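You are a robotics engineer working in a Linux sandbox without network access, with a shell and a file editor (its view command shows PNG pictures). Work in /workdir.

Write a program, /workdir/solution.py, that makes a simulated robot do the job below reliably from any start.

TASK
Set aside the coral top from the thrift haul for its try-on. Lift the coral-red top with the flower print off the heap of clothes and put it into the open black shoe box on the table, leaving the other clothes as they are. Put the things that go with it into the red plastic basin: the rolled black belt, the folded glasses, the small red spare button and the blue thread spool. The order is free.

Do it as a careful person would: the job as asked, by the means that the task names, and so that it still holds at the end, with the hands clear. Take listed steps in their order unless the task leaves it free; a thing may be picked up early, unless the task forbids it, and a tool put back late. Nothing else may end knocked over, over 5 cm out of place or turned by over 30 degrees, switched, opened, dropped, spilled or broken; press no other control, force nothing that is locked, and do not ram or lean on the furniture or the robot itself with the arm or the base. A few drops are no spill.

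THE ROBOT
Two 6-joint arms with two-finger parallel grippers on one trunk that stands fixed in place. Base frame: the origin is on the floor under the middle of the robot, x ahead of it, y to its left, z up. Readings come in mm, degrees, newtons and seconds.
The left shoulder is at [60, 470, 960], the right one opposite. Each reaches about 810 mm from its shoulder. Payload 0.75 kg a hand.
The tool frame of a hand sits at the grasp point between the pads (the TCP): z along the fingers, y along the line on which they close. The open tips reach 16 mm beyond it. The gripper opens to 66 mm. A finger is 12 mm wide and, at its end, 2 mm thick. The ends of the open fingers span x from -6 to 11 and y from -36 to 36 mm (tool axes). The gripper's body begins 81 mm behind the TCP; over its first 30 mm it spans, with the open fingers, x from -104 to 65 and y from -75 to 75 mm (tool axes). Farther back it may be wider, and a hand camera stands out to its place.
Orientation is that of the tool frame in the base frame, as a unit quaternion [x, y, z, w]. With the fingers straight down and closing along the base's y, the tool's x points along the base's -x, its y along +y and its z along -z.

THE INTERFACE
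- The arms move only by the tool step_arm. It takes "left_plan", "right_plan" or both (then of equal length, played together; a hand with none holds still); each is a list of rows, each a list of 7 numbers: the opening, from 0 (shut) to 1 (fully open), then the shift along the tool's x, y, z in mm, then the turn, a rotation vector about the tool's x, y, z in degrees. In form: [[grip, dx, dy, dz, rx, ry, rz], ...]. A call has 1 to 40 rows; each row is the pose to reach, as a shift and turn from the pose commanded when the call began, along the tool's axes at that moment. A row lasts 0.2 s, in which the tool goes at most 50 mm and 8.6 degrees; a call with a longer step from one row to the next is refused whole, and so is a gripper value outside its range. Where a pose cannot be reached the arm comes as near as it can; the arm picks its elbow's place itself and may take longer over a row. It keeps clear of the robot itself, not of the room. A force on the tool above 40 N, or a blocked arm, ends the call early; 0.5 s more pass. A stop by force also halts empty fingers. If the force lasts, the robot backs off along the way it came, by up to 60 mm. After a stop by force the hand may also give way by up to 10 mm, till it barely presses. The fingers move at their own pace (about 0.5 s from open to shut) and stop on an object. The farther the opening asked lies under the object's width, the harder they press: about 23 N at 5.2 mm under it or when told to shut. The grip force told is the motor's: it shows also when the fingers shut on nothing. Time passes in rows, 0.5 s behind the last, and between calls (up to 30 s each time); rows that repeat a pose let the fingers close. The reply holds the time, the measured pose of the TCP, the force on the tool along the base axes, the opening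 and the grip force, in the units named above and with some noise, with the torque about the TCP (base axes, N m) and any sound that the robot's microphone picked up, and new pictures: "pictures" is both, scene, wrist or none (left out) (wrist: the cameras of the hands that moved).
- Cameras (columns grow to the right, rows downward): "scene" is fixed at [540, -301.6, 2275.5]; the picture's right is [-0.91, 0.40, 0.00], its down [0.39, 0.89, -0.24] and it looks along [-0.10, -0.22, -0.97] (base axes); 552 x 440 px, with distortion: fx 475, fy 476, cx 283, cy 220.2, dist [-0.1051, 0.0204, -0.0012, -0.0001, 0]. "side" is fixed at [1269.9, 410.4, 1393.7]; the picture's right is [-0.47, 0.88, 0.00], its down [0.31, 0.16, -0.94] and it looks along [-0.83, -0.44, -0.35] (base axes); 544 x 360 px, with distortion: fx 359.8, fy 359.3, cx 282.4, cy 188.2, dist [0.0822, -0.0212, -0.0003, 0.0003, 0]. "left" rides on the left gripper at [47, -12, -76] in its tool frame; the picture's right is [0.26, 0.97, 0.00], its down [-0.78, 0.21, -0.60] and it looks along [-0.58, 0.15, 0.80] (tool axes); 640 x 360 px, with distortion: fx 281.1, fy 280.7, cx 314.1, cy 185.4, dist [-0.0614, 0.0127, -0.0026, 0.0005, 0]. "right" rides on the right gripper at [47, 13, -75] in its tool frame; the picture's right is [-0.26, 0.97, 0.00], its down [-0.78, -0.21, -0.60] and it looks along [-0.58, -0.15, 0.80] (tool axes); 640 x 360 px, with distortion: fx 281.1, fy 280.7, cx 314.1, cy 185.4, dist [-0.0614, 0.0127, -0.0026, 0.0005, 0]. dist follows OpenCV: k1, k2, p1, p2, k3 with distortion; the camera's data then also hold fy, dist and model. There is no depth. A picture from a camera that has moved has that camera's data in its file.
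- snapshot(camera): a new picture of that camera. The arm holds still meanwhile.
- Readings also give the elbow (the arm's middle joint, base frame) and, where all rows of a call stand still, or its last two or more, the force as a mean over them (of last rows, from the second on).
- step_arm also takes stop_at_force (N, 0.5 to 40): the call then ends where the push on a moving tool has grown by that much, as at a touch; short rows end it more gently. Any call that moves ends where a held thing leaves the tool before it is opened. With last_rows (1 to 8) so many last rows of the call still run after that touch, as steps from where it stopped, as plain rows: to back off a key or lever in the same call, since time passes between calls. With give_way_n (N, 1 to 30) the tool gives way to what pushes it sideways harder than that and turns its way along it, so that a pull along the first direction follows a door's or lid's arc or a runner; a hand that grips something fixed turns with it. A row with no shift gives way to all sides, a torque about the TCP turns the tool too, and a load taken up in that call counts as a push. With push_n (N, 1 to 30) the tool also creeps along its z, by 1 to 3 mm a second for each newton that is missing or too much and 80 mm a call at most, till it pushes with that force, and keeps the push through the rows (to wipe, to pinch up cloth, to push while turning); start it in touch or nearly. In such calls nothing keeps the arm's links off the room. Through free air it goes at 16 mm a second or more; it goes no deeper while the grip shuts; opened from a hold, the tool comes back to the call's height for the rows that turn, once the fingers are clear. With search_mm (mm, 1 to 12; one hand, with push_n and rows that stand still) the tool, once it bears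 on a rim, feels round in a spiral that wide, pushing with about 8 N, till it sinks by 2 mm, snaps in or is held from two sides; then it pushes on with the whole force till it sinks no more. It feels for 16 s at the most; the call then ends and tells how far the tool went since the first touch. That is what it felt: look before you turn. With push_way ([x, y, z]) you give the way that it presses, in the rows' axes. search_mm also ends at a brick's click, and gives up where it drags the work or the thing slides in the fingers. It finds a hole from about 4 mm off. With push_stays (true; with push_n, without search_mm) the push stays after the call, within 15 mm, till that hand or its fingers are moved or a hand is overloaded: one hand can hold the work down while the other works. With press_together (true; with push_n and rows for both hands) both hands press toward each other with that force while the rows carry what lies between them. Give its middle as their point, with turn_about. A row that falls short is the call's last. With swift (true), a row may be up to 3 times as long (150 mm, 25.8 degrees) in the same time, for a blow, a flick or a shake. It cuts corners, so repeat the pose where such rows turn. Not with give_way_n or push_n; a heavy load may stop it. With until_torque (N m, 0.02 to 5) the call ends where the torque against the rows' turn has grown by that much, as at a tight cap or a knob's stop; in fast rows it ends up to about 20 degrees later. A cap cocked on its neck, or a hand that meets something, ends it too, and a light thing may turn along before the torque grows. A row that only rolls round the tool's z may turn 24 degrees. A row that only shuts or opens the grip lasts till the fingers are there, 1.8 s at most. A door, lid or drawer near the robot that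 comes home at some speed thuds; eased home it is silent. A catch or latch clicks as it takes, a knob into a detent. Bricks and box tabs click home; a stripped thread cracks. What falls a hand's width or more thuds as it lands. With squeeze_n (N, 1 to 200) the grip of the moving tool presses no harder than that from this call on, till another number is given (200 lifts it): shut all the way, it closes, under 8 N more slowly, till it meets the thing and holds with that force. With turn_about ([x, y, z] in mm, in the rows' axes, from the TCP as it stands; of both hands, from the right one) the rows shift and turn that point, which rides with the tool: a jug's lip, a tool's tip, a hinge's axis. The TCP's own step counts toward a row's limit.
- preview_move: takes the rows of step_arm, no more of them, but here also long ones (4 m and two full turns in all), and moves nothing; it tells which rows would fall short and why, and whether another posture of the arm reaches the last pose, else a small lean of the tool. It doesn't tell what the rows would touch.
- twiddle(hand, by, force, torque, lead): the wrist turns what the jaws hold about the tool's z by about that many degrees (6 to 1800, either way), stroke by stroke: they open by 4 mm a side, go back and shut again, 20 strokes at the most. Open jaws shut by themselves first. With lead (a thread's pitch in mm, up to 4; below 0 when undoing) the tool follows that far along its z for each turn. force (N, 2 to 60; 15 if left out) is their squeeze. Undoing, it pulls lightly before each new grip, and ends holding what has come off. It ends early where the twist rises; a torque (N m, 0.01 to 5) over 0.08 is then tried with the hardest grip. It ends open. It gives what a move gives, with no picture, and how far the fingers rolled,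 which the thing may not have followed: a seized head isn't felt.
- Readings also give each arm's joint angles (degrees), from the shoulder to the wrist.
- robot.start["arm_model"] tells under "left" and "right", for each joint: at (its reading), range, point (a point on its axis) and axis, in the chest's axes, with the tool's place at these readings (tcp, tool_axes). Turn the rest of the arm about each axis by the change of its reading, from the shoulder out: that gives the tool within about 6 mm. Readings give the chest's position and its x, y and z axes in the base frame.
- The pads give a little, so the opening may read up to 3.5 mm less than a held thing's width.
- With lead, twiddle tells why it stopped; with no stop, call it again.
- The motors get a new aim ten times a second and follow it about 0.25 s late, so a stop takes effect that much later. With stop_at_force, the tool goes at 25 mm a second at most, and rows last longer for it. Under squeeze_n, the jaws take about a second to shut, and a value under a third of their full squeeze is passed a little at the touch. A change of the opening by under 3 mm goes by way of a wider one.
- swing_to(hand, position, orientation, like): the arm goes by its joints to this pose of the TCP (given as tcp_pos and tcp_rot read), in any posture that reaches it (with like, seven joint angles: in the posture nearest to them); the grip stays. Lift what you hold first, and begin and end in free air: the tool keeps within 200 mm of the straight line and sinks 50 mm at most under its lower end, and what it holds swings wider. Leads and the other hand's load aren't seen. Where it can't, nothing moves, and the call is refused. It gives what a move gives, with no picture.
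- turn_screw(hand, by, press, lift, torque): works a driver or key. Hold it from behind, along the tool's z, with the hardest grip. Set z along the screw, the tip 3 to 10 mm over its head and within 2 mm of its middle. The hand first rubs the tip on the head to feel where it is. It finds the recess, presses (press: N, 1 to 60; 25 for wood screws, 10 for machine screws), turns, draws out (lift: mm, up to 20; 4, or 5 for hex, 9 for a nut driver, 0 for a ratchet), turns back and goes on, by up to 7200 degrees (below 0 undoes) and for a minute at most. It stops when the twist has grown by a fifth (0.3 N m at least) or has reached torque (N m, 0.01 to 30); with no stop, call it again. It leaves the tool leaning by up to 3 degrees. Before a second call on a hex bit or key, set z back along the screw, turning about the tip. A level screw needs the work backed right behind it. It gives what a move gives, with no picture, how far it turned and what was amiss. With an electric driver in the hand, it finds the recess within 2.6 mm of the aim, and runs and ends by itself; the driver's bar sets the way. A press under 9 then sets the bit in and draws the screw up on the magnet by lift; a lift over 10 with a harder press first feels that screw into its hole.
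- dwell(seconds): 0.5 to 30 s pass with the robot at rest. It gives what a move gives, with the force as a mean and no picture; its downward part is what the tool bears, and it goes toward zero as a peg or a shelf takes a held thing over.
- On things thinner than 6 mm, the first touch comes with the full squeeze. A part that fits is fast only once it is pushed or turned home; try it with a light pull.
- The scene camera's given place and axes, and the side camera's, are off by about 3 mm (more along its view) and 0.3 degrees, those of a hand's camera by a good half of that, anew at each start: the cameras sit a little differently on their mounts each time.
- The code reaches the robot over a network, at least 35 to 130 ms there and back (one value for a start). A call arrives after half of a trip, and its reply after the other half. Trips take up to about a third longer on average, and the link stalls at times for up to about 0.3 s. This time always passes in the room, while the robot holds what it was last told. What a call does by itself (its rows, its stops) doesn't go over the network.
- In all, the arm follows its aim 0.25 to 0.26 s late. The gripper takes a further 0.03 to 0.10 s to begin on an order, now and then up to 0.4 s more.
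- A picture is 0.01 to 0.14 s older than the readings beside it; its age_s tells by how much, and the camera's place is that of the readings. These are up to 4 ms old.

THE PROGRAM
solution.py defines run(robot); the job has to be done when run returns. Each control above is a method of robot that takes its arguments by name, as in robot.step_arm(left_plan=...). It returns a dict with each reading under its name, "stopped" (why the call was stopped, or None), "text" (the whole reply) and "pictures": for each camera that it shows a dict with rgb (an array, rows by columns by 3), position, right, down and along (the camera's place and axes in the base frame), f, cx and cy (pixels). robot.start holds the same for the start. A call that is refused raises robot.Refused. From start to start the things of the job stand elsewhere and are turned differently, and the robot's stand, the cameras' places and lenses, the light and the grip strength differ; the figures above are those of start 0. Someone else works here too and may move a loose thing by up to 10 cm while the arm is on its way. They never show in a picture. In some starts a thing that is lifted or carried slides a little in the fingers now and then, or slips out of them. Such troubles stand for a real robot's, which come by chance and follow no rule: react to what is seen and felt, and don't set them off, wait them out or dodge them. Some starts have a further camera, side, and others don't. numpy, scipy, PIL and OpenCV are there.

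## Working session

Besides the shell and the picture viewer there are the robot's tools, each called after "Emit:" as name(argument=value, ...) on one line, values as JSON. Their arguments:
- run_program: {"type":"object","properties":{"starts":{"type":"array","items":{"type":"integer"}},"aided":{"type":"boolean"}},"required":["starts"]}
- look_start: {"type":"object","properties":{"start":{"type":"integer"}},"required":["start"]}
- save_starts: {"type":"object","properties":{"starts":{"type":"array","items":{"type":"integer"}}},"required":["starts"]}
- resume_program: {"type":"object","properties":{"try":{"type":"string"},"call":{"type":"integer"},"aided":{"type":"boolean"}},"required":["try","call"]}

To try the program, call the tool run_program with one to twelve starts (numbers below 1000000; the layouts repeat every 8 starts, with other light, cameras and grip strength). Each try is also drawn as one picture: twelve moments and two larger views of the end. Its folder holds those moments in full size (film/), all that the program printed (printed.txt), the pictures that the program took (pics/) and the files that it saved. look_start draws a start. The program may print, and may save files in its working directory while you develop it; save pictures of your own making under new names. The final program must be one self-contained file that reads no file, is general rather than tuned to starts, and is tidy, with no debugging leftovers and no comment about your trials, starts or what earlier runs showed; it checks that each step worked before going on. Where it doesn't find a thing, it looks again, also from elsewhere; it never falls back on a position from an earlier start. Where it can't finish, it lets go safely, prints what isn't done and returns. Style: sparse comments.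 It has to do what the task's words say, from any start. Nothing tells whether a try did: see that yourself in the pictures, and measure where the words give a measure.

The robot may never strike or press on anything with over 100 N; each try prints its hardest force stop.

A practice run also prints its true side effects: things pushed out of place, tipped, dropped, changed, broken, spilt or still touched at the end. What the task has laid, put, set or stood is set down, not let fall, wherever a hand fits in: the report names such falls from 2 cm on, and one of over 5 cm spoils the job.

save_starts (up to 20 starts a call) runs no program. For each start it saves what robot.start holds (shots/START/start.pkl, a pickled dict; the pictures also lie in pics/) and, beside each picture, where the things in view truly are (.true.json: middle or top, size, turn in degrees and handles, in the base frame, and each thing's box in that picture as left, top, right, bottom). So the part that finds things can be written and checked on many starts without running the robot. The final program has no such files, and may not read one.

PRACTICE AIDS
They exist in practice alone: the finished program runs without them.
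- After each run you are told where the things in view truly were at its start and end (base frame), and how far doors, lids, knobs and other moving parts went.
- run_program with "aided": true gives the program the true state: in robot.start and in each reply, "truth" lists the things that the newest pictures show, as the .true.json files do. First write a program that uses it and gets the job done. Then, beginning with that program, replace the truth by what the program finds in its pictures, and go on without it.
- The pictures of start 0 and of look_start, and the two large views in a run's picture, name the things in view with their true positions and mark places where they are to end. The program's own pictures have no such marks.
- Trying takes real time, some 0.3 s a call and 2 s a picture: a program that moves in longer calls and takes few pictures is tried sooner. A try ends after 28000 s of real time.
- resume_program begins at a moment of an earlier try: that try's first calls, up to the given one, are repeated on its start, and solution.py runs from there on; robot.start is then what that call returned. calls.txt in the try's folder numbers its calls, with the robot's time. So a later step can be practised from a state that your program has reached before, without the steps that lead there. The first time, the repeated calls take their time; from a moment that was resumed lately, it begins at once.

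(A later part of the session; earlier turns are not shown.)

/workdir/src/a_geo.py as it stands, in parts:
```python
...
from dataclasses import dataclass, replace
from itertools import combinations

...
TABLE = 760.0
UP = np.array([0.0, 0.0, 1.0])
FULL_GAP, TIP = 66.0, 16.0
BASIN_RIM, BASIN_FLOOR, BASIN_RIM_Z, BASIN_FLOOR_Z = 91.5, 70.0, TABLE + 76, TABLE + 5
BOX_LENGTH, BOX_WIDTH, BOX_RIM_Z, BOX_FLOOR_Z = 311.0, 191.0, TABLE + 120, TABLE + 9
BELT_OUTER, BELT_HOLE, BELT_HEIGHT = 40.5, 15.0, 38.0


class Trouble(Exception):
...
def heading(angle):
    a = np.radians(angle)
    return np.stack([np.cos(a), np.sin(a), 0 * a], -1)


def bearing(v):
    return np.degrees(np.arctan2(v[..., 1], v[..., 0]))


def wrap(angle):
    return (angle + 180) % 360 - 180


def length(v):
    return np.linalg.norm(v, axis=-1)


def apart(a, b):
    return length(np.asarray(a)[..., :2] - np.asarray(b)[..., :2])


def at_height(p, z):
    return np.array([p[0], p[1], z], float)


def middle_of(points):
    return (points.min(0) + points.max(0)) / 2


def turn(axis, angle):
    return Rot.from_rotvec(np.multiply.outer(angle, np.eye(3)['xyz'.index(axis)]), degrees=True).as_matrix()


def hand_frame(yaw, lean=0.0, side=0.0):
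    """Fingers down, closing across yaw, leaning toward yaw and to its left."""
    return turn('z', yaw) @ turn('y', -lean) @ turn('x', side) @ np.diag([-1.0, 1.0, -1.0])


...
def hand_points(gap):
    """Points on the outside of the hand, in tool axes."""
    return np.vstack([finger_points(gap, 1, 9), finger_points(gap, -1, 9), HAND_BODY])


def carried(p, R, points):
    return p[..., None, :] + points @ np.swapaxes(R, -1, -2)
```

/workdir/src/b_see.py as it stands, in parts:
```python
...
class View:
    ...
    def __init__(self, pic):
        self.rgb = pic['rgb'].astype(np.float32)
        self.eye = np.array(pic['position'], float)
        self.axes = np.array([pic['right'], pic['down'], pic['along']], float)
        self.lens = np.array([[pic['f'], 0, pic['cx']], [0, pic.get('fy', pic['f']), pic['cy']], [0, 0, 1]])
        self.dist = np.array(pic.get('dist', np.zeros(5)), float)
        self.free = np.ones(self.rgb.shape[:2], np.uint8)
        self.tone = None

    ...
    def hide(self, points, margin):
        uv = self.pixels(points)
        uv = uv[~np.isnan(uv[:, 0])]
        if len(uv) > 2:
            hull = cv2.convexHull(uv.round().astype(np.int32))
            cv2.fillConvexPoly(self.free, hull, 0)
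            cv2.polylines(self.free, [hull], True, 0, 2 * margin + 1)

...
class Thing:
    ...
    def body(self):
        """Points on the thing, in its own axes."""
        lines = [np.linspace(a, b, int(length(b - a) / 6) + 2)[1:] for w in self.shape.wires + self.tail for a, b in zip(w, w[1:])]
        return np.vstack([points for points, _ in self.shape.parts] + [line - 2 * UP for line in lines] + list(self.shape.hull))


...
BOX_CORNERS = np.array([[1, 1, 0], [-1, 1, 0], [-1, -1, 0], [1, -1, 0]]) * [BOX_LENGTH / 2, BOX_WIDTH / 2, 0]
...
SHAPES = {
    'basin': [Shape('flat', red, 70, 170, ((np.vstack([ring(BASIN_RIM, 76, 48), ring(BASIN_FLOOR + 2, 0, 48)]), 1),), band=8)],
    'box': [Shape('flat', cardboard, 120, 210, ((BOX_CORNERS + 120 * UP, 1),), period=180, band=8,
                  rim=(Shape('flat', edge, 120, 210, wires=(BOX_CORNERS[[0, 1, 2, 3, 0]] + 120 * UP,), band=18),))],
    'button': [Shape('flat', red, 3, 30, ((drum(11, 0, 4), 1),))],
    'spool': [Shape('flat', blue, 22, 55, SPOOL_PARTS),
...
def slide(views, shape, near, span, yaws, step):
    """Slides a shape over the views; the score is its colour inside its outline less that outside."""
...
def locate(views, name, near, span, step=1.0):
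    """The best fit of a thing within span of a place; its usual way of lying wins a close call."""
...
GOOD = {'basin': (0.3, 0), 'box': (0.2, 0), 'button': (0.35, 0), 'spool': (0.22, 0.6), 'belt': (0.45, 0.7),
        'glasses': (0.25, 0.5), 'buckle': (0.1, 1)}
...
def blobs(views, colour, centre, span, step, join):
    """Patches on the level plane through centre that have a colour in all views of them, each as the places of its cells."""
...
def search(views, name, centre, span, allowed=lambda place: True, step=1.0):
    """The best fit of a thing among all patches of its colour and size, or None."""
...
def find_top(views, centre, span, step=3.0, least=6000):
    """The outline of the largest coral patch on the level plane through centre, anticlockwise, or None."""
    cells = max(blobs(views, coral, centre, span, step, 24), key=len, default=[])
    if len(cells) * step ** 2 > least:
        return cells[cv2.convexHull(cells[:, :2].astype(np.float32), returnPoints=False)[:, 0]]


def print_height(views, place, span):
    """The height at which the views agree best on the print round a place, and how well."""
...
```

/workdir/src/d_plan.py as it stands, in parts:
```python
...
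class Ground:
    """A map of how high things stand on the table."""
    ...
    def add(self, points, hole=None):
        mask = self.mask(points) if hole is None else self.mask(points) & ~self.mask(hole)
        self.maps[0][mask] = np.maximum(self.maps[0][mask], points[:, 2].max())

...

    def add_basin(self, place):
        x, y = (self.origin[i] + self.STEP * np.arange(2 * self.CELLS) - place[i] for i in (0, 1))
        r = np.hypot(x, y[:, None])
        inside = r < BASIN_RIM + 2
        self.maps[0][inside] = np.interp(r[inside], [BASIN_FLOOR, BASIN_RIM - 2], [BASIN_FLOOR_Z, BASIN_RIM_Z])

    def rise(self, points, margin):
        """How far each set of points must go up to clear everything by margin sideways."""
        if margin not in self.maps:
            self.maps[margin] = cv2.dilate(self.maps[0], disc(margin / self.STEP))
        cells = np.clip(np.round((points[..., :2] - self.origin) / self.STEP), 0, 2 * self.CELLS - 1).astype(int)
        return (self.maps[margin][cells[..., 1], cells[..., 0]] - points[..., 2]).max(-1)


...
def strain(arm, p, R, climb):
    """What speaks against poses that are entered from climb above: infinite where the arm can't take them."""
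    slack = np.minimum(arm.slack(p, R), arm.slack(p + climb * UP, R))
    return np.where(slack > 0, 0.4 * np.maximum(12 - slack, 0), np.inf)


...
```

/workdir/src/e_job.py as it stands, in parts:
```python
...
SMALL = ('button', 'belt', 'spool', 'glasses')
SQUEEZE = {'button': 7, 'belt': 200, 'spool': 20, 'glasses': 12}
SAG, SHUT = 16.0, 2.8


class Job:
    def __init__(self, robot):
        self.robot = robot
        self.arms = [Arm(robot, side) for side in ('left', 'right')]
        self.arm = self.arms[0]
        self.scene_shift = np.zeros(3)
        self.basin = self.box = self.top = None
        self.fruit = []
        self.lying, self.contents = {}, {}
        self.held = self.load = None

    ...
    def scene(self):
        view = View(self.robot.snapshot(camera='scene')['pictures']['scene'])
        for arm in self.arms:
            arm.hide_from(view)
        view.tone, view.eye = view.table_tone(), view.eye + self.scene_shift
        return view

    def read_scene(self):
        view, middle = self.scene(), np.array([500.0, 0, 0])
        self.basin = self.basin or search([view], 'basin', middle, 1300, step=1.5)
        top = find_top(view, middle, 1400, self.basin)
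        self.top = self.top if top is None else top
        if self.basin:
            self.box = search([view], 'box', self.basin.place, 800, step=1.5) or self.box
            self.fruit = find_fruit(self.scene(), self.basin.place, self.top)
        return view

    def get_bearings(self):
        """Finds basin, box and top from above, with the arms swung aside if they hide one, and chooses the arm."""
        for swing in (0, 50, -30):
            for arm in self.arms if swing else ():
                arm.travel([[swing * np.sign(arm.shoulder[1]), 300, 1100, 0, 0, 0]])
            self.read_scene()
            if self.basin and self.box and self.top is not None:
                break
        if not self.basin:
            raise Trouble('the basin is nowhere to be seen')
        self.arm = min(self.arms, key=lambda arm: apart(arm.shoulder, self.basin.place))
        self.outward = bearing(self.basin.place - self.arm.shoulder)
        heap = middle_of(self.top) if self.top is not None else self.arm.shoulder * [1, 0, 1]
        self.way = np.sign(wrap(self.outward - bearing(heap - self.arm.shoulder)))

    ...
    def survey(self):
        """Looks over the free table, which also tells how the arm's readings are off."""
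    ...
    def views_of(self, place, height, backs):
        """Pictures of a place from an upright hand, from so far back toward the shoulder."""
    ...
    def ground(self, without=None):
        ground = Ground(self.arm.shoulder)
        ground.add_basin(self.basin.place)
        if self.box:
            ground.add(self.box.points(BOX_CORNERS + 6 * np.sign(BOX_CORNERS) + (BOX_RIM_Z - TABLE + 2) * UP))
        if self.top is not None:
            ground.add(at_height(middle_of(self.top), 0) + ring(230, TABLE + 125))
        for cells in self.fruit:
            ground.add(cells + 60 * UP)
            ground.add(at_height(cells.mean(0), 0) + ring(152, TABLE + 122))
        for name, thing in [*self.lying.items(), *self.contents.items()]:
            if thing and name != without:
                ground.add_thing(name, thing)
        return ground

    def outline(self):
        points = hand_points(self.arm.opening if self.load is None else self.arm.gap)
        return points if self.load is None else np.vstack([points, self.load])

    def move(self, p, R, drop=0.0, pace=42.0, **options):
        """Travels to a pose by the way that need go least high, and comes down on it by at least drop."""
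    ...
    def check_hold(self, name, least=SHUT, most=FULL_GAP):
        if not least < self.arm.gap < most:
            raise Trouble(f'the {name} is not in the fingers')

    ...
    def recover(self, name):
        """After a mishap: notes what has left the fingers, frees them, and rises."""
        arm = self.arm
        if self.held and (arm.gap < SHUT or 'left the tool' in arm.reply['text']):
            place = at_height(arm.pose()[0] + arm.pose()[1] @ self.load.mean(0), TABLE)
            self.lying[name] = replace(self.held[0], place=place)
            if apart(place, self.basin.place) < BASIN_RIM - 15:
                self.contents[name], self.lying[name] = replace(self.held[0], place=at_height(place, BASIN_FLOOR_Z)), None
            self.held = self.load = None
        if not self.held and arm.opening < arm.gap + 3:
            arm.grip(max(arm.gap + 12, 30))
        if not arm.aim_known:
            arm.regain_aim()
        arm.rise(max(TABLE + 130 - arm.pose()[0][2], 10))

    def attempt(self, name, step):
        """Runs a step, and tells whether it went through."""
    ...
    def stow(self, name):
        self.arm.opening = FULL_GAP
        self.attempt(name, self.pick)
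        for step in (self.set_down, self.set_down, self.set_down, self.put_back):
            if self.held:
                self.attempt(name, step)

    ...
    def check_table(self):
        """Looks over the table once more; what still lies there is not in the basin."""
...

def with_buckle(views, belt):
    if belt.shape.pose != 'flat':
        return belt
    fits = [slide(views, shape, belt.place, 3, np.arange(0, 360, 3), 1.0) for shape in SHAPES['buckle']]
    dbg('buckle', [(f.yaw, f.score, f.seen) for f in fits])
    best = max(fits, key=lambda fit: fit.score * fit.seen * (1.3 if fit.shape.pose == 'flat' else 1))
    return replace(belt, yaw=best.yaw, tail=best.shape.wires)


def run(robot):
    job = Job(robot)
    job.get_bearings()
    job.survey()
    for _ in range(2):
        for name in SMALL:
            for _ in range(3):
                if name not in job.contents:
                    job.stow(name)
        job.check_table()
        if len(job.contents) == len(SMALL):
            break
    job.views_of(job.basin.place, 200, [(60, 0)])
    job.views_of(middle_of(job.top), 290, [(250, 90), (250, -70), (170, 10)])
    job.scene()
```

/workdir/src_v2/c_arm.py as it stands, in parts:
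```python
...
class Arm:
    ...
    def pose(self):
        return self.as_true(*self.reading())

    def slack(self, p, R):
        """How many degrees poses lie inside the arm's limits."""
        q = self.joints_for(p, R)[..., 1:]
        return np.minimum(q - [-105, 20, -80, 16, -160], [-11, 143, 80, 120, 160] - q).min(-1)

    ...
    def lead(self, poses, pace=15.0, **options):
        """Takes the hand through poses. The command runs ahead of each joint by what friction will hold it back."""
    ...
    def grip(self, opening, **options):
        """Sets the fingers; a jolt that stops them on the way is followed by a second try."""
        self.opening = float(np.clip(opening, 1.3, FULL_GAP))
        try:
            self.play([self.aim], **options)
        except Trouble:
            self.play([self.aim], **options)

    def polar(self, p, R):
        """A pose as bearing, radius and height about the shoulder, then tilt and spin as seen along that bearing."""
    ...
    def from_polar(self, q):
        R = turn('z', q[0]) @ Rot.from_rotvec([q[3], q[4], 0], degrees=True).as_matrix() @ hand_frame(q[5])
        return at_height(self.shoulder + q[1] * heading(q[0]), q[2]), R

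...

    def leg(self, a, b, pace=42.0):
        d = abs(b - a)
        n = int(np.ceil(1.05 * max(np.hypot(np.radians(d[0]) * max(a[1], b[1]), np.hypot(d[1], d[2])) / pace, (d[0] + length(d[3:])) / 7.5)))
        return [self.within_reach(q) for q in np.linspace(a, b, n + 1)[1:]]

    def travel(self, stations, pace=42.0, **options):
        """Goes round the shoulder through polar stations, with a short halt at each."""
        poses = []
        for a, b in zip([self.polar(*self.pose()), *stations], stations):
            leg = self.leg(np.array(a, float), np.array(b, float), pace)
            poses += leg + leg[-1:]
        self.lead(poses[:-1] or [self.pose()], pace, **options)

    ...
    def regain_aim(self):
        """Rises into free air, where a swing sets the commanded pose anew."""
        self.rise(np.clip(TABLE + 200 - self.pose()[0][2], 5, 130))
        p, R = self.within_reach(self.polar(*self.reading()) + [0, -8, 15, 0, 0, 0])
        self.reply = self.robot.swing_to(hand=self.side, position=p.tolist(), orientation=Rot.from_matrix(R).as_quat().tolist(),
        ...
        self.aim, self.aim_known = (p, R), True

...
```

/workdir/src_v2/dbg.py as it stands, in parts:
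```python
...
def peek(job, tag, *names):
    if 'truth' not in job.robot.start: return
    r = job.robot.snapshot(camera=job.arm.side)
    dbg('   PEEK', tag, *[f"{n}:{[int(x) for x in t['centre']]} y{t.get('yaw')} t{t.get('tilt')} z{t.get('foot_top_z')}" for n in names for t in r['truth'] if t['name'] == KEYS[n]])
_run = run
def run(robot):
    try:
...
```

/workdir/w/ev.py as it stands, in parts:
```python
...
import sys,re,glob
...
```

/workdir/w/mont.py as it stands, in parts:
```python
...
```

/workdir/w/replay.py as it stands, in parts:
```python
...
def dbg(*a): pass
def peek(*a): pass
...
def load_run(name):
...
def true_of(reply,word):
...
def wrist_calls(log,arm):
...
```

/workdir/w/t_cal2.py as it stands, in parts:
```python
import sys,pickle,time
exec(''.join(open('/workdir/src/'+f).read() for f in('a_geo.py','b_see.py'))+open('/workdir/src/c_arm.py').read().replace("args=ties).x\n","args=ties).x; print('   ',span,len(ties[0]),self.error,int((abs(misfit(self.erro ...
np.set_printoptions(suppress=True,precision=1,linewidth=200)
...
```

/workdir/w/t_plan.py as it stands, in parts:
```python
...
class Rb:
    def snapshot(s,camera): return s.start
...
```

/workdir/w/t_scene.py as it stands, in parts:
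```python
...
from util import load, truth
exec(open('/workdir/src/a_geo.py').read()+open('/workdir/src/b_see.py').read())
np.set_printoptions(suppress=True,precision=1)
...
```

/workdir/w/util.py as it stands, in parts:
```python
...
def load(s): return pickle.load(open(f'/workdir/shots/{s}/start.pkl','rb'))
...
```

```bash
cd /workdir && python3 - <<'E'
p='src/a_geo.py'; s=open(p).read()
s=s.replace('''def turn(axis''','''def along_outline(outline, step):
    """Evenly spaced points round a closed outline."""
    loop = np.vstack([outline, outline[:1]])
    run = np.r_[0, np.cumsum(length(np.diff(loop, axis=0)))]
    return np.stack([np.interp(np.arange(0, run[-1], step), run, column) for column in loop.T], -1)


def turn(axis''')
open(p,'w').write(s)

p='src/c_arm.py'; s=open(p).read()
s=s.replace('''    def leg(self''','''    def leaning(self, q):
        """Polar coordinates with the hand leaned outward as far as the arm needs to get there."""
        options = q - np.outer(np.arange(0, 61, 3), np.eye(6)[4])
        return max(options, key=lambda option: min(self.slack(*self.from_polar(option)), 14))

    def leg(self''')
open(p,'w').write(s)

p='src/d_plan.py'; s=open(p).read()
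s=s.replace('''    def add_basin(''','''    def add_box(self, box):
        outer, inner = (box.points(BOX_CORNERS + margin * np.sign(BOX_CORNERS) + (BOX_RIM_Z - TABLE + 2) * UP) for margin in (6, -9))
        self.add(outer, inner)

    def add_basin(''')
s+='''

def grip_on_top(arm, ground, outline, box, tried):
    """A pose that straddles the top's edge, one finger beside it and one on it; and the way in from that edge.

    An edge that runs along the box is preferred, since the top will hang flat beneath it."""
    edge = along_outline(outline, 10)
    chords = np.roll(edge, -4, 0) - np.roll(edge, 4, 0)
    along = chords / length(chords)[:, None]
    inward = np.cross(UP, along)
    cost = (2 * (80 - length(chords)) + 0.12 * abs(((edge - middle_of(outline)) * along).sum(-1))
            + 50 * abs(inward @ heading(box.yaw)) + sum(10 * (apart(edge, place) < 25) for place in tried))
    i, flip, lean, side = np.array(list(product(range(len(edge)), (0, 180), range(0, 50, 5), (0, -12, 12, -24, 24)))).T
    p, R = edge[i] + TOP_BITE * inward[i], hand_frame(bearing(along[i]) + flip, lean, side)
    p[:, 2] = max(p[0, 2] - TOP_DEPTH, TABLE + 24)
    cost = cost[i] + 0.3 * lean + abs(side) + strain(arm, p, R, 65) + 5 * (1 + (R[..., 0] * heading(bearing(p - arm.shoulder))).sum(-1))
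    for k in np.argsort(cost)[:np.isfinite(cost).sum()]:
        if ground.rise(carried(p[k], R[k], np.vstack([hand_points(gap) for gap in (FULL_GAP, 40, 15)])), 2) <= 0:
            return p[k], R[k], inward[i[k]]
    raise Trouble('the hand has no way to the top')
'''
open(p,'w').write(s)

p='src/a_geo.py'; s=open(p).read()
s=s.replace("import combinations","import combinations, product")
s=s.replace("BELT_OUTER, BELT_HOLE, BELT_HEIGHT = 40.5, 15.0, 38.0\n","BELT_OUTER, BELT_HOLE, BELT_HEIGHT = 40.5, 15.0, 38.0\nTOP_BITE, TOP_DEPTH, TOP_HANG = 14.0, 30.0, 310.0\n")
open(p,'w').write(s)

p='src/e_job.py'; s=open(p).read()
s=s.replace('''        top = find_top(view, middle, 1400, self.basin)
        self.top = self.top if top is None else top
        if self.basin:
            self.box = search([view], 'box', self.basin.place, 800, step=1.5) or self.box
''','''        if self.basin:
            self.box = search([view], 'box', self.basin.place, 800, step=1.5) or self.box
            self.spot_top()
''')
s=s.replace('''    def get_bearings(self):''','''    def spot_top(self):
        top = find_top(self.blank_reds([self.scene()]), at_height(self.basin.place, TABLE + 100), 1200, least=15000)
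        self.top = self.top if top is None else top

    def blank_reds(self, views):
        for view in views:
            for points in [self.basin.points(self.basin.body())] + [np.vstack([cells + 40 * UP, cells - 40 * UP]) for cells in self.fruit]:
                view.hide(points, 5)
        return views

    def get_bearings(self):''')
s=s.replace('''            ground.add(self.box.points(BOX_CORNERS + 6 * np.sign(BOX_CORNERS) + (BOX_RIM_Z - TABLE + 2) * UP))
        if self.top is not None:
''','''            ground.add_box(self.box)
        if self.top is not None and without != 'top':
''')
s=s.replace('''            place = at_height(arm.pose()[0] + arm.pose()[1] @ self.load.mean(0), TABLE)
            self.lying[name] = replace(self.held[0], place=place)
            if apart(place, self.basin.place) < BASIN_RIM - 15:
                self.contents[name], self.lying[name] = replace(self.held[0], place=at_height(place, BASIN_FLOOR_Z)), None
            self.held''','''            place = arm.pose()[0]
            if name in SMALL and apart(place, self.basin.place) < BASIN_RIM - 15:
                self.contents[name], self.lying[name] = replace(self.held[0], place=at_height(place, BASIN_FLOOR_Z)), None
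            elif name in SMALL:
                self.lying[name] = replace(self.held[0], place=at_height(place, TABLE))
            self.held''')
s=s.replace('''

def with_buckle''','''
    # -- the top

    def inspect_top(self):
        """Finds the top's height and outline from close by."""
        arm, views = self.arm, []
        self.spot_top()
        middle = middle_of(self.top)
        radius = np.clip(apart(middle, arm.shoulder) - 190, 220, 530)
        for aside, out in ((60, 0), (-60, 0), (0, 40)):
            station = [bearing(middle - arm.shoulder) + np.degrees(aside / radius), radius + out, TABLE + 310, 0, -20, 0]
            self.move(*arm.from_polar(station), pictures='wrist')
            views.append(arm.view())
        height, score = print_height(self.blank_reds(views), middle, 70)
        top = find_top(views, at_height(middle, height - 12), 300, 2.0)
        dbg('top', middle, height, score, None if top is None else middle_of(top))
        if top is None or score < 0.3:
            raise Trouble('the top is not where it was seen')
        self.top = top

    def take_top(self, name):
        arm = self.arm
        arm.opening = FULL_GAP
        self.inspect_top()
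        p, R, inward = grip_on_top(arm, self.ground(without=name), self.top, self.box, self.tried)
        dbg('grip on top', p, arm.polar(p, R), inward)
        self.move(p - 115 * R[:, 2], R, pictures='wrist')
        near = find_top(self.blank_reds([arm.view()]), at_height(p, self.top[0, 2]), 220, 1.5, 2000)
        edge = np.zeros((0, 3)) if near is None else along_outline(near, 2) - p
        shift = min(edge[abs(edge @ np.cross(UP, inward)) < 8] @ inward + TOP_BITE, default=np.inf)
        dbg('edge shift', shift)
        if abs(shift) > 28:
            raise Trouble('the top has moved')
        p = p + shift * inward
        self.tried.append(p)
        arm.lead([(p + 62 * UP, R)])
        arm.lead([(p + 35 * UP, R), (p, R)], 12, pictures='wrist')
        arm.grip(0, squeeze_n=200, pictures='wrist')
        self.check_hold(name)
        self.held = self.top
        over = arm.polar(at_height(middle_of(self.top) * 0.7 + self.box.place * 0.3, BOX_RIM_Z + TOP_HANG), R)
        over[1] = min(over[1], 560)
        arm.travel([arm.leaning(arm.polar(*arm.pose()) + [0, 0, 130, 0, 0, 0]), arm.leaning(over)], 35, pictures='wrist')
        peek(self, 'lifted', 'top')
        self.check_hold(name)

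    def follow_box(self, scene):
        still = slide([scene], self.box.shape, self.box.place, 15, [self.box.yaw], 1.5)
        dbg('box still', still.place - self.box.place, still.score, still.seen)
        if still.score < GOOD['box'][0] or apart(still.place, self.box.place) > 13:
            fit = locate([scene], 'box', self.box.place, 130, 1.5)
            dbg('box anew', fit.place - self.box.place, fit.score, fit.seen)
            if fit.score > max(GOOD['box'][0], still.score + 0.1):
                self.box = fit

    def lay_top(self, name):
        """Lets the top down into the box along one long side, and lays it over toward the other."""
        arm = self.arm
        if not arm.aim_known:
            arm.regain_aim()
        self.follow_box(self.scene())
        R = min((hand_frame(self.box.yaw + flip) for flip in (0, 180)),
                key=lambda R: abs(wrap(arm.polar(self.box.place, R)[5] - arm.polar(*arm.pose())[5])))
        across = SWAY * R[:, 1]
        high, touching, low = (arm.leaning(arm.polar(at_height(self.box.place + offset * across, z), R))
                               for offset, z in ((-25, BOX_RIM_Z + TOP_HANG), (-25, BOX_FLOOR_Z + 260), (20, BOX_FLOOR_Z + 65)))
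        here = arm.polar(*arm.pose())
        arm.travel([arm.leaning(np.r_[here[:2], high[2], here[3:]])] * int(here[2] < high[2] - 30) + [high], 30, pictures='wrist')
        peek(self, 'over', 'top', 'box'); self.robot.snapshot(camera='scene'); side_view(self)
        self.check_hold(name)
        arm.travel([touching, low], 25, pictures='wrist')
        peek(self, 'down', 'top', 'box'); self.robot.snapshot(camera='scene'); side_view(self)
        self.held = None
        arm.grip(45)
        arm.rise(130, 25)
        peek(self, 'left', 'top', 'box')

    def top_is_boxed(self):
        """Whether coral shows inside the box's rim and nowhere round it."""
        self.arm.opening = FULL_GAP
        views = self.blank_reds(self.views_of(self.box.place, 330, [(60, 0)]))
        self.views_of(self.basin.place + 250 * heading(self.outward + 90 * self.way), 300, [(200, 0)])
        views += self.blank_reds([self.scene()])
        rim, middle = self.box.points(BOX_CORNERS + 8 * np.sign(BOX_CORNERS) + (BOX_RIM_Z - TABLE) * UP), at_height(self.box.place, BOX_RIM_Z)
        seen = any(find_top([view], middle, 170) is not None for view in views)
        for view in views:
            view.hide(rim, 2)
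        dbg('boxed', seen, [[len(c) * 9 for c in blobs([view], coral, middle, 330, 3.0, 24)] for view in views])
        return seen and all(find_top([view], middle, 330, least=700) is None for view in views)

    def stow_top(self):
        for _ in range(1):
            self.attempt('top', self.take_top)
            for _ in range(3):
                if self.held is not None:
                    self.attempt('top', self.lay_top)
            if self.top_is_boxed():
                return True


def with_buckle''')
s=s.replace("self.fruit = []\n","self.fruit, self.tried = [], []\n")
s=s.replace("if self.held and (","if self.held is not None and (").replace("if not self.held and","if self.held is None and")
s=s.replace("SAG, SHUT = 16.0, 2.8","SAG, SHUT = 16.0, 2.8\nSWAY = 1")
a=s.index('def run(')
s=s[:a]+'''def run(robot):
    job = Job(robot)
    job.get_bearings()
    job.survey()
    for _ in range(2 * DO_SMALL):
        for name in SMALL:
            for _ in range(3):
                if name not in job.contents:
                    job.stow(name)
        job.check_table()
        if len(job.contents) == len(SMALL):
            break
    if DO_TOP:
        print('boxed', job.stow_top())
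'''
open(p,'w').write(s)

import pickle,json
ids={tuple(round(float(x),1) for x in pickle.load(open(f'shots/{k}/start.pkl','rb'))['pictures']['scene']['position']):k for k in range(40)}
s=open('src/dbg.py').read()
s=s.replace("_run = run\n",f'''def side_view(job):
    if 'side' in job.robot.start['pictures']: job.robot.snapshot(camera='side')
IDS = {ids}
DO_SMALL = DO_TOP = 1
VARIANTS = {{}}
_run = run
''')
s=s.replace('''    try:
        _run(''','''    v = VARIANTS.get(IDS.get(tuple(round(float(x), 1) for x in robot.start['pictures']['scene']['position'])), {}); globals().update(v); dbg('variant', v)
    try:
        _run(''')
s=s.replace("z{t.get('foot_top_z')}\"","z{t.get('foot_top_z')}\"")
open('src/dbg.py','w').write(s)
E
cat > src/var.py <<'E'
VARIANTS = {0: dict(DO_SMALL=0, SWAY=1), 8: dict(DO_SMALL=0, SWAY=-1), 16: dict(DO_SMALL=0, SWAY=0), 2: dict(DO_SMALL=0, SWAY=1), 7: dict(DO_TOP=0)}
E
./build.sh a_geo.py b_see.py c_arm.py d_plan.py e_job.py dbg.py var.py
cat > w/t_gt.py <<'E'
import sys,time; sys.path.insert(0,'/workdir/w')
from replay import *
for run in ['016_start1','016_start2','016_start4','016_start6','016_start5','016_start7']:
    log,arm=load_run(run); c=np.array(true_of(log[0][2],'coral')['centre']); b=true_of(log[0][2],'shoe box')
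    c2,c3=(np.array([26,-926,0.]),np.array([-92,-1085,0.])) if c[1]<-900 else (c+[-120,95,0],c+[-92,-100,0])
    e=at_height(c3-c2,0); e/=length(e); n=np.cross(UP,e)
    views=[arm.view(log[i][2]) for i in wrist_calls(log,arm)[-3:]]
    o=find_top(views,at_height(c,866),260)
    box=Thing(SHAPES['box'][0],at_height(b['centre'],760),b['yaw']); g=Ground(arm.shoulder); g.add_box(box)
    t0=time.time(); p,R,inw=grip_on_top(arm,g,o,box,[])
    print(run,round(time.time()-t0,1),(p-c2)@e//1,(p-c2)@n//1,arm.polar(p,R),inw@n,arm.slack(p,R), arm.leaning(arm.polar(p,R)+[0,0,130,0,0,0])[4], arm.leaning(np.r_[0,560,1190,0,0,0])[4], arm.leaning(np.r_[0,380,1190,0,0,-90])[4])
E
python3 w/t_gt.py
```

```text
built
016_start1 0.0 86.0 18.0 [-59.7 683.8 836.  -11.2 -33.2 -18.6] 0.9981154249588411 11.887075717196296 -39.167366030057245 -39.0 -9.0
016_start2 0.0 45.0 25.0 [-63.7 667.  836.   -8.6 -28.7 -16.7] 0.9997113745483622 13.116050170247814 -34.72906093914843 -39.0 -9.0
016_start4 0.0 64.0 34.0 [-57.8 669.6 836.   -9.3 -28.5 -18. ] 0.9943504029331022 12.110024928041536 -34.53474857173491 -42.0 -12.0
016_start6 0.0 75.0 15.0 [-59.6 671.9 836.   -8.  -28.9 -15.4] 0.9927630972998529 12.033243234580894 -37.92594774430441 -42.0 -12.0
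016_start5 0.0 90.0 27.0 [-96.9 549.1 836.    0.   -0.  -31.6] 0.9994385078906455 19.897739852375818 -3.0 -39.0 -12.0
016_start7 0.0 87.0 37.0 [-95.8 551.5 836.    0.   -0.  -29.3] 0.9996994711559084 22.41941997855713 0.0 -39.0 -9.0
```

Emit:
run_program(starts=[0,8,16,2,7], aided=true)

```text
start 0: the program ran to its end; ended at 92 s after 40 calls; force stops 0; side effects: none; picture: runs/017_start0/film.png
truly, at the start (base frame, mm): rolled belt middle [618.0, -369.0, 779.0], turned -38.0 degrees; red plastic basin middle [573.0, -743.0, 798.0], turned -135.0 degrees; folded glasses middle [542.0, -523.0, 781.0], turned -128.0 degrees; button middle [659.0, -653.0, 762.0], turned 99.0 degrees; thread spool middle [674.0, -583.0, 781.0], turned -72.0 degrees; coral print fleece top middle [44.0, -1079.0, 850.0], its own corners (two of the hem, then the upper outer ends) [[209.0, -1053.0, 842.0], [213.0, -1072.0, 830.0], [159.0, -1101.0, 851.0], [155.0, -1085.0, 853.0]], the middle of its top edge [48.0, -1196.0, 816.0], 33% lying open; shoe box middle [334.0, -714.0, 820.0], turned -136.0 degrees
truly, at the end (base frame, mm): rolled belt middle [618.0, -369.0, 779.0], turned -38.0 degrees; red plastic basin middle [573.0, -743.0, 798.0], turned -135.0 degrees; folded glasses middle [542.0, -523.0, 781.0], turned -128.0 degrees; button middle [659.0, -653.0, 762.0], turned 99.0 degrees; thread spool middle [674.0, -583.0, 781.0], turned -72.0 degrees; coral print fleece top middle [316.0, -719.0, 808.0], its own corners (two of the hem, then the upper outer ends) [[434.0, -645.0, 767.0], [375.0, -650.0, 767.0], [342.0, -683.0, 772.0], [322.0, -624.0, 792.0]], the middle of its top edge [227.0, -718.0, 770.0], 25% lying open; shoe box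 middle [335.0, -713.0, 820.0], turned -136.0 degrees
boxed True

start 8: the program ran to its end; ended at 90 s after 40 calls; force stops 0; side effects: none; picture: runs/017_start8/film.png
truly, at the start (base frame, mm): rolled belt middle [618.0, -369.0, 779.0], turned -38.0 degrees; red plastic basin middle [573.0, -743.0, 798.0], turned -135.0 degrees; folded glasses middle [542.0, -523.0, 781.0], turned -128.0 degrees; button middle [659.0, -653.0, 762.0], turned 99.0 degrees; thread spool middle [674.0, -583.0, 781.0], turned -72.0 degrees; coral print fleece top middle [44.0, -1079.0, 850.0], its own corners (two of the hem, then the upper outer ends) [[209.0, -1053.0, 842.0], [213.0, -1072.0, 830.0], [159.0, -1101.0, 851.0], [155.0, -1085.0, 853.0]], the middle of its top edge [48.0, -1196.0, 816.0], 33% lying open; shoe box middle [334.0, -714.0, 820.0], turned -136.0 degrees
truly, at the end (base frame, mm): rolled belt middle [618.0, -369.0, 779.0], turned -38.0 degrees; red plastic basin middle [575.0, -745.0, 798.0], turned -135.0 degrees; folded glasses middle [542.0, -523.0, 781.0], turned -128.0 degrees; button middle [659.0, -653.0, 762.0], turned 99.0 degrees; thread spool middle [674.0, -583.0, 781.0], turned -72.0 degrees; coral print fleece top middle [342.0, -735.0, 799.0], its own corners (two of the hem, then the upper outer ends) [[468.0, -714.0, 769.0], [439.0, -704.0, 767.0], [401.0, -713.0, 770.0], [395.0, -704.0, 768.0]], the middle of its top edge [282.0, -777.0, 770.0], 23% lying open; shoe box middle [340.0, -714.0, 820.0], turned -136.0 degrees
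boxed True

start 16: the program ran to its end; ended at 90 s after 40 calls; force stops 0; side effects: none; picture: runs/017_start16/film.png
truly, at the start (base frame, mm): rolled belt middle [618.0, -369.0, 779.0], turned -38.0 degrees; red plastic basin middle [573.0, -743.0, 798.0], turned -135.0 degrees; folded glasses middle [542.0, -523.0, 781.0], turned -128.0 degrees; button middle [659.0, -653.0, 762.0], turned 99.0 degrees; thread spool middle [674.0, -583.0, 781.0], turned -72.0 degrees; coral print fleece top middle [44.0, -1079.0, 850.0], its own corners (two of the hem, then the upper outer ends) [[209.0, -1053.0, 842.0], [213.0, -1072.0, 830.0], [159.0, -1101.0, 851.0], [155.0, -1085.0, 853.0]], the middle of its top edge [48.0, -1196.0, 816.0], 33% lying open; shoe box middle [335.0, -714.0, 820.0], turned -136.0 degrees
truly, at the end (base frame, mm): rolled belt middle [618.0, -369.0, 779.0], turned -38.0 degrees; red plastic basin middle [573.0, -743.0, 798.0], turned -135.0 degrees; folded glasses middle [542.0, -523.0, 781.0], turned -128.0 degrees; button middle [659.0, -653.0, 762.0], turned 99.0 degrees; thread spool middle [674.0, -583.0, 781.0], turned -72.0 degrees; coral print fleece top middle [322.0, -748.0, 808.0], its own corners (two of the hem, then the upper outer ends) [[428.0, -716.0, 768.0], [402.0, -706.0, 768.0], [368.0, -714.0, 774.0], [351.0, -695.0, 771.0]], the middle of its top edge [271.0, -766.0, 770.0], 21% lying open; shoe box middle [336.0, -713.0, 820.0], turned -136.0 degrees
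boxed True

start 2: the program ran to its end; ended at 82 s after 40 calls; force stops 0; side effects: none; picture: runs/017_start2/film.png
truly, at the start (base frame, mm): rolled belt middle [403.0, 705.0, 779.0], turned -155.0 degrees; red plastic basin middle [580.0, 430.0, 798.0], turned -90.0 degrees; folded glasses middle [350.0, 510.0, 781.0], turned 0.0 degrees; button middle [543.0, 608.0, 762.0], turned -79.0 degrees; thread spool middle [592.0, 606.0, 781.0], turned -99.0 degrees; coral print fleece top middle [444.0, -182.0, 850.0], its own corners (two of the hem, then the upper outer ends) [[542.0, -47.0, 842.0], [558.0, -58.0, 830.0], [541.0, -116.0, 851.0], [527.0, -108.0, 853.0]], the middle of its top edge [530.0, -262.0, 816.0], 33% lying open; shoe box middle [391.0, 282.0, 820.0], turned -91.0 degrees; white sleeveless blouse middle [416.0, -229.0, 778.0], its own corners (two of the hem, then the upper outer ends) [[595.0, -40.0, 761.0], [236.0, -81.0, 719.0], [263.0, -94.0, 784.0], [546.0, -69.0, 771.0]], the middle of its top edge [403.0, -106.0, 789.0], 56% lying open; navy vest top middle [406.0, -210.0, 772.0], its own corners (two of the hem, then the upper outer ends) [[224.0, -287.0, 684.0], [543.0, -380.0, 709.0], [507.0, -379.0, 762.0], [233.0, -281.0, 746.0]], the middle of its top edge [372.0, -312.0, 770.0], 58% lying open; taupe knitted tank middle [464.0, -177.0, 804.0], its own corners (two of the hem, then the upper outer ends) [[353.0, -308.0, 780.0], [361.0, -319.0, 794.0], [410.0, -288.0, 804.0], [398.0, -277.0, 807.0]], the middle of its top edge [540.0, -259.0, 823.0], 34% lying open; denim shorts middle [434.0, -155.0, 822.0], its own corners (two of the hem, then the upper outer ends) [[289.0, -280.0, 790.0], [284.0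, -276.0, 791.0], [382.0, -24.0, 805.0], [384.0, -24.0, 799.0]], the middle of its top edge [546.0, -30.0, 801.0], 51% lying open; yellow halter top middle [336.0, -124.0, 792.0], its own corners [[229.0, -93.0, 631.0], [225.0, -134.0, 631.0], [487.0, -264.0, 821.0], [507.0, -21.0, 844.0]], 99% lying open
truly, at the end (base frame, mm): rolled belt middle [403.0, 705.0, 779.0], turned -155.0 degrees; red plastic basin middle [580.0, 430.0, 798.0], turned -90.0 degrees; folded glasses middle [350.0, 510.0, 781.0], turned 0.0 degrees; button middle [543.0, 608.0, 762.0], turned -79.0 degrees; thread spool middle [592.0, 606.0, 781.0], turned -99.0 degrees; coral print fleece top middle [382.0, 268.0, 802.0], its own corners (two of the hem, then the upper outer ends) [[420.0, 416.0, 767.0], [363.0, 366.0, 772.0], [317.0, 357.0, 773.0], [305.0, 357.0, 777.0]], the middle of its top edge [345.0, 248.0, 769.0], 25% lying open; shoe box middle [391.0, 284.0, 820.0], turned -91.0 degrees; white sleeveless blouse middle [416.0, -230.0, 778.0], its own corners (two of the hem, then the upper outer ends) [[595.0, -40.0, 761.0], [236.0, -82.0, 719.0], [262.0, -94.0, 784.0], [546.0, -69.0, 771.0]], the middle of its top edge [404.0, -106.0, 789.0], 56% lying open; navy vest top middle [406.0, -210.0, 772.0], its own corners (two of the hem, then the upper outer ends) [[224.0, -287.0, 684.0], [543.0, -380.0, 709.0], [507.0, -379.0, 762.0], [233.0, -281.0, 746.0]], the middle of its top edge [372.0, -312.0, 770.0], 58% lying open; taupe knitted tank middle [465.0, -178.0, 806.0], its own corners (two of the hem, then the upper outer ends) [[353.0, -308.0, 780.0], [361.0, -319.0, 794.0], [410.0, -288.0, 805.0], [399.0, -278.0, 809.0]], the middle of its top edge [539.0, -260.0, 826.0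], 34% lying open; denim shorts middle [434.0, -156.0, 824.0], its own corners (two of the hem, then the upper outer ends) [[289.0, -280.0, 790.0], [284.0, -276.0, 791.0], [381.0, -24.0, 807.0], [383.0, -25.0, 801.0]], the middle of its top edge [545.0, -30.0, 801.0], 51% lying open; yellow halter top middle [333.0, -125.0, 793.0], its own corners [[230.0, -92.0, 630.0], [225.0, -135.0, 631.0], [487.0, -258.0, 825.0], [496.0, -19.0, 851.0]], 96% lying open; plastic yellow quince middle [759.0, 386.0, 871.0], turned -75.0 degrees
boxed True

start 7: the program ran to its end; ended at 311 s after 169 calls; force stops 0; side effects: belt was dropped, not set down; glasses was dropped, not set down; button was dropped, not set down; rolled belt was let fall 21 cm into its place; folded glasses was let fall 17 cm into its place; button was let fall 19 cm into its place; picture: runs/017_start7/film.png
truly, at the start (base frame, mm): rolled belt middle [582.0, -432.0, 779.0], turned -24.0 degrees; red plastic basin middle [573.0, -743.0, 798.0], turned -135.0 degrees; folded glasses middle [460.0, -530.0, 781.0], turned 136.0 degrees; button middle [656.0, -637.0, 762.0], turned 33.0 degrees; thread spool middle [664.0, -520.0, 781.0], turned 166.0 degrees; coral print fleece top middle [44.0, -1079.0, 850.0], its own corners (two of the hem, then the upper outer ends) [[209.0, -1053.0, 842.0], [213.0, -1072.0, 830.0], [159.0, -1101.0, 851.0], [155.0, -1085.0, 853.0]], the middle of its top edge [48.0, -1196.0, 816.0], 33% lying open; shoe box middle [335.0, -714.0, 820.0], turned -136.0 degrees
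truly, at the end (base frame, mm): rolled belt middle [575.0, -768.0, 784.0], turned 0.0 degrees; red plastic basin middle [572.0, -746.0, 798.0], turned -136.0 degrees; folded glasses middle [574.0, -738.0, 822.0], turned -5.0 degrees; button middle [536.0, -726.0, 766.0], turned 29.0 degrees; thread spool middle [567.0, -796.0, 822.0], turned 164.0 degrees; coral print fleece top middle [44.0, -1079.0, 850.0], its own corners (two of the hem, then the upper outer ends) [[209.0, -1053.0, 842.0], [213.0, -1072.0, 830.0], [159.0, -1101.0, 851.0], [155.0, -1085.0, 853.0]], the middle of its top edge [48.0, -1196.0, 816.0], 33% lying open; shoe box middle [335.0, -714.0, 820.0], turned -136.0 degrees
button: the button is not in the fingers
glasses: stopped in row 4 (right hand): the held thing left the tool; the commanded pose is now the measured one
```

```bash
cd /workdir; python3 w/ev.py '017_start7' '^release' 5 0 2 | cut -c1-130;  python3 w/ev.py '017_start7' '^choose|^button|^glasses|dragged|^touch' 0 0 | cut -c1-170; d=runs/017_start; ls ${d}0/pics | grep png | tail -16 | tr '\n' ' '
```

```text
== 017_start7
basin still [-0.2 2.4 0 ] 0.56 0.88
 #53 n12 t118 p=550,-717,1004 miss=-0.9,-0.1,1.1 lag=-1,1,-4 F=-22,12,-8 g=21.0/6
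 #54 n4 t119 p=550,-718,993 miss=-0.5,-0.6,-2.3 lag=-0,0,1 F=3,-2,6 g=21.0/6
 #55 n4 t120 p=550,-718,982 miss=-0.2,-0.7,-3.7 lag=1,-1,-23 F=29,-15,6 g=21.0/6
 #56 n2 t121 p=550,-718,979 miss=-0.6,-0.5,0.6 lag=0,-2,-23 F=27,-14,5 g=21.0/6
release [-0.6 -0.5 0.6] 0.0 [548.2 -719.2 960 ]
 #76 n34 t156 p=554,-742,891 miss=-2.0,-0.3,-3.3 lag=-2,1,-5 F=8,-3,2 g=31.8/34
basin still [-1.1 -4 0 ] 0.56 0.77
 #79 n12 t159 p=552,-741,1015 miss=-3.9,1.0,-3.6 lag=-1,-1,-7 F=-11,5,-4 g=31.8/33
 #80 n4 t160 p=555,-743,1011 miss=-0.5,-0.8,7.1 lag=-0,-2,-12 F=-5,2,-3 g=31.8/33
 #81 n2 t161 p=556,-741,1014 miss=0.7,0.8,9.0 lag=1,-1,-4 F=-11,6,-3 g=31.8/33
release [0.7 0.8 20.3] 20.32 [569.7 -762.5 960 ]
== 017_start7
choose button pick 13.52 [-15.1 625.4 778.1 -27.2 -12.7 -64.9] total 208.52 release [-40 0 200] [-29.5 551.2 978.1 -23.2 -19.1 -50.5]
touch [3 -0.2 3.2]
button: the button is not in the fingers
choose button pick 4.84 [-9.9 603.5 776.7 3.8 -3.2 49.9] total 199.84 release [-24 32 200] [-25.9 554.2 976.7 0.5 -5 5.9]
touch [0.7 -0.4 2 ]
choose belt pick 0.00 [8.1 509.4 795 0 -0 3.9] total 195.00 release [-10.5 -19.3 200 ] [-28.4 562.3 995 0 -0 65 ]
choose spool pick 2.04 [-4.4 613.7 799.3 0.8 -10 4.4] total 197.04 release [0 -40 200] [-31 608.4 999.3 5.1 -8.6 31 ]
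choose glasses weak 45.68 [-2.5 -9.9 31.2] [-7.6 418.4 791.2 -14.6 10.6 -35.9]
 PEEK dragged glasses:[495, -498, 781] y135.0 t0 z[760.0, 801.0]
choose glasses pick 1.09 [-3.8 443.8 784.8 3.2 3.8 -39.7] total 196.99 release [-6.8 -13.2 200 ] [-29 585.3 984.8 -2.6 -4.3 149 ]
glasses: stopped in row 4 (right hand): the held thing left the tool; the commanded pose is now the measured one
choose glasses pick 1.10 [-3.8 443.3 784.8 3.2 3.8 -39.7] total 197.00 release [-6.8 -13.2 200 ] [-28.9 586 984.8 -3.9 -3.1 128.9]
028_right.png 029_right.png 031_right.png 032_scene.png 033_right.png 034_right.png 035_scene.png 036_side.png 037_right.png 038_right.png 039_scene.png 040_side.png 043_right.png 044_right.png 046_right.png 047_scene.png 
```

```bash
cd /workdir && d=runs/017_start; f=""; for s in 0 8 16 2; do a=right; [ $s = 2 ] && a=left; f="$f $(ls ${d}$s/pics/*_side.png 2>/dev/null | tail -2 | head -1) $(ls ${d}$s/pics/*_$a.png | tail -2 | head -1) $(ls ${d}$s/pics/*_scene.png | tail -1)"; done; python3 w/mont.py /tmp/m.png 3 0.8 $f; python3 w/ev.py '017_start[02]' '^top|^grip on|^edge|PEEK|^box|SLOW' 0 0 | sed 's/miss=//; s/lag=[^ ]* //' | cut -c1-140
```

```text
== 017_start0
box [336.5 -715.9 760 ] 45.0 0.36
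top [67 -1079.5 860 ] 874.0 0.88 [60 -1061.5 862 ]
grip on top [-7.8 -1016.3 832 ] [-97.1 550.6 832 0 -0 -27.6] [0.8 -0.6 0 ]
edge shift -9.19
 #22 n9 t64 p=-16,-1013,841 -0.2,-1.6,9.5 F=-1,-8,19 g=65.5/0 SLOW 145
 #23 n1 t65 p=-19,-1011,836  F=-2,-13,15 g=13.3/22 SLOW 111
 #24 n18 t70 p=138,-960,1184 -4.5,-1.8,-6.4 F=-1,2,-12 g=8.5/10 SLOW 153
 PEEK lifted top:[133, -987, 1056] yNone tNone zNone
box still [-1.5 -1.7 0 ] 0.41 2.0
 #27 n18 t74 p=313,-702,1191 -5.4,-3.4,1.4 F=11,-12,11 g=8.3/10 SLOW 24
 PEEK over top:[313, -703, 1060] yNone tNone zNone box:[335, -714, 820] y-136.0 t1 z[760.0, 881.0]
 #31 n21 t79 p=355,-725,834 4.0,4.8,-0.1 F=1,-2,8 g=7.8/9 SLOW 69
 PEEK down top:[320, -723, 803] yNone tNone zNone box:[335, -714, 820] y-136.0 t1 z[760.0, 880.0]
 #35 n1 t81 p=354,-726,834  F=2,-2,-0 g=44.6/0 SLOW 18
 #36 n8 t83 p=353,-723,961 -1.1,2.5,-2.7 F=-1,2,-10 g=44.9/0 SLOW 17
 PEEK left top:[316, -719, 808] yNone tNone zNone box:[335, -713, 820] y-136.0 t1 z[760.0, 881.0]
boxed True [[], [144]]
== 017_start2
box [395.8 281.6 760 ] 90.0 0.45
top [457.7 -160.3 860 ] 878.0 0.89 [452.7 -161.3 866 ]
grip on top [357.9 -127.8 836 ] [-63.5 667.9 836 -8.6 -28.7 -16.7] [1 0.2 -0 ]
edge shift -0.32
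 #22 n9 t56 p=361,-131,851 3.1,-3.4,15.2 F=1,-1,11 g=66.1/0 SLOW 127
 #23 n1 t58 p=357,-131,845  F=-13,22,7 g=12.6/30 SLOW 144
 #24 n18 t62 p=396,22,1190 -1.5,-1.1,-0.0 F=-0,-2,-9 g=11.8/28 SLOW 169
 PEEK lifted top:[405, -31, 1077] yNone tNone zNone
box still [0.5 2.8 0 ] 0.42 2.0
 #27 n15 t66 p=369,282,1191 -2.1,-0.1,1.5 F=15,-10,11 g=11.5/28 SLOW 36
 PEEK over top:[371, 276, 1060] yNone tNone zNone box:[391, 284, 821] y-91.0 t1 z[760.0, 882.0]
 #31 n21 t71 p=417,282,839 1.3,0.9,4.6 F=-6,2,9 g=11.5/27 SLOW 54
 PEEK down top:[380, 268, 797] yNone tNone zNone box:[391, 283, 820] y-91.0 t1 z[760.0, 880.0]
 PEEK left top:[382, 268, 802] yNone tNone zNone box:[391, 284, 820] y-91.0 t1 z[760.0, 881.0]
boxed True [[117], [207]]
```

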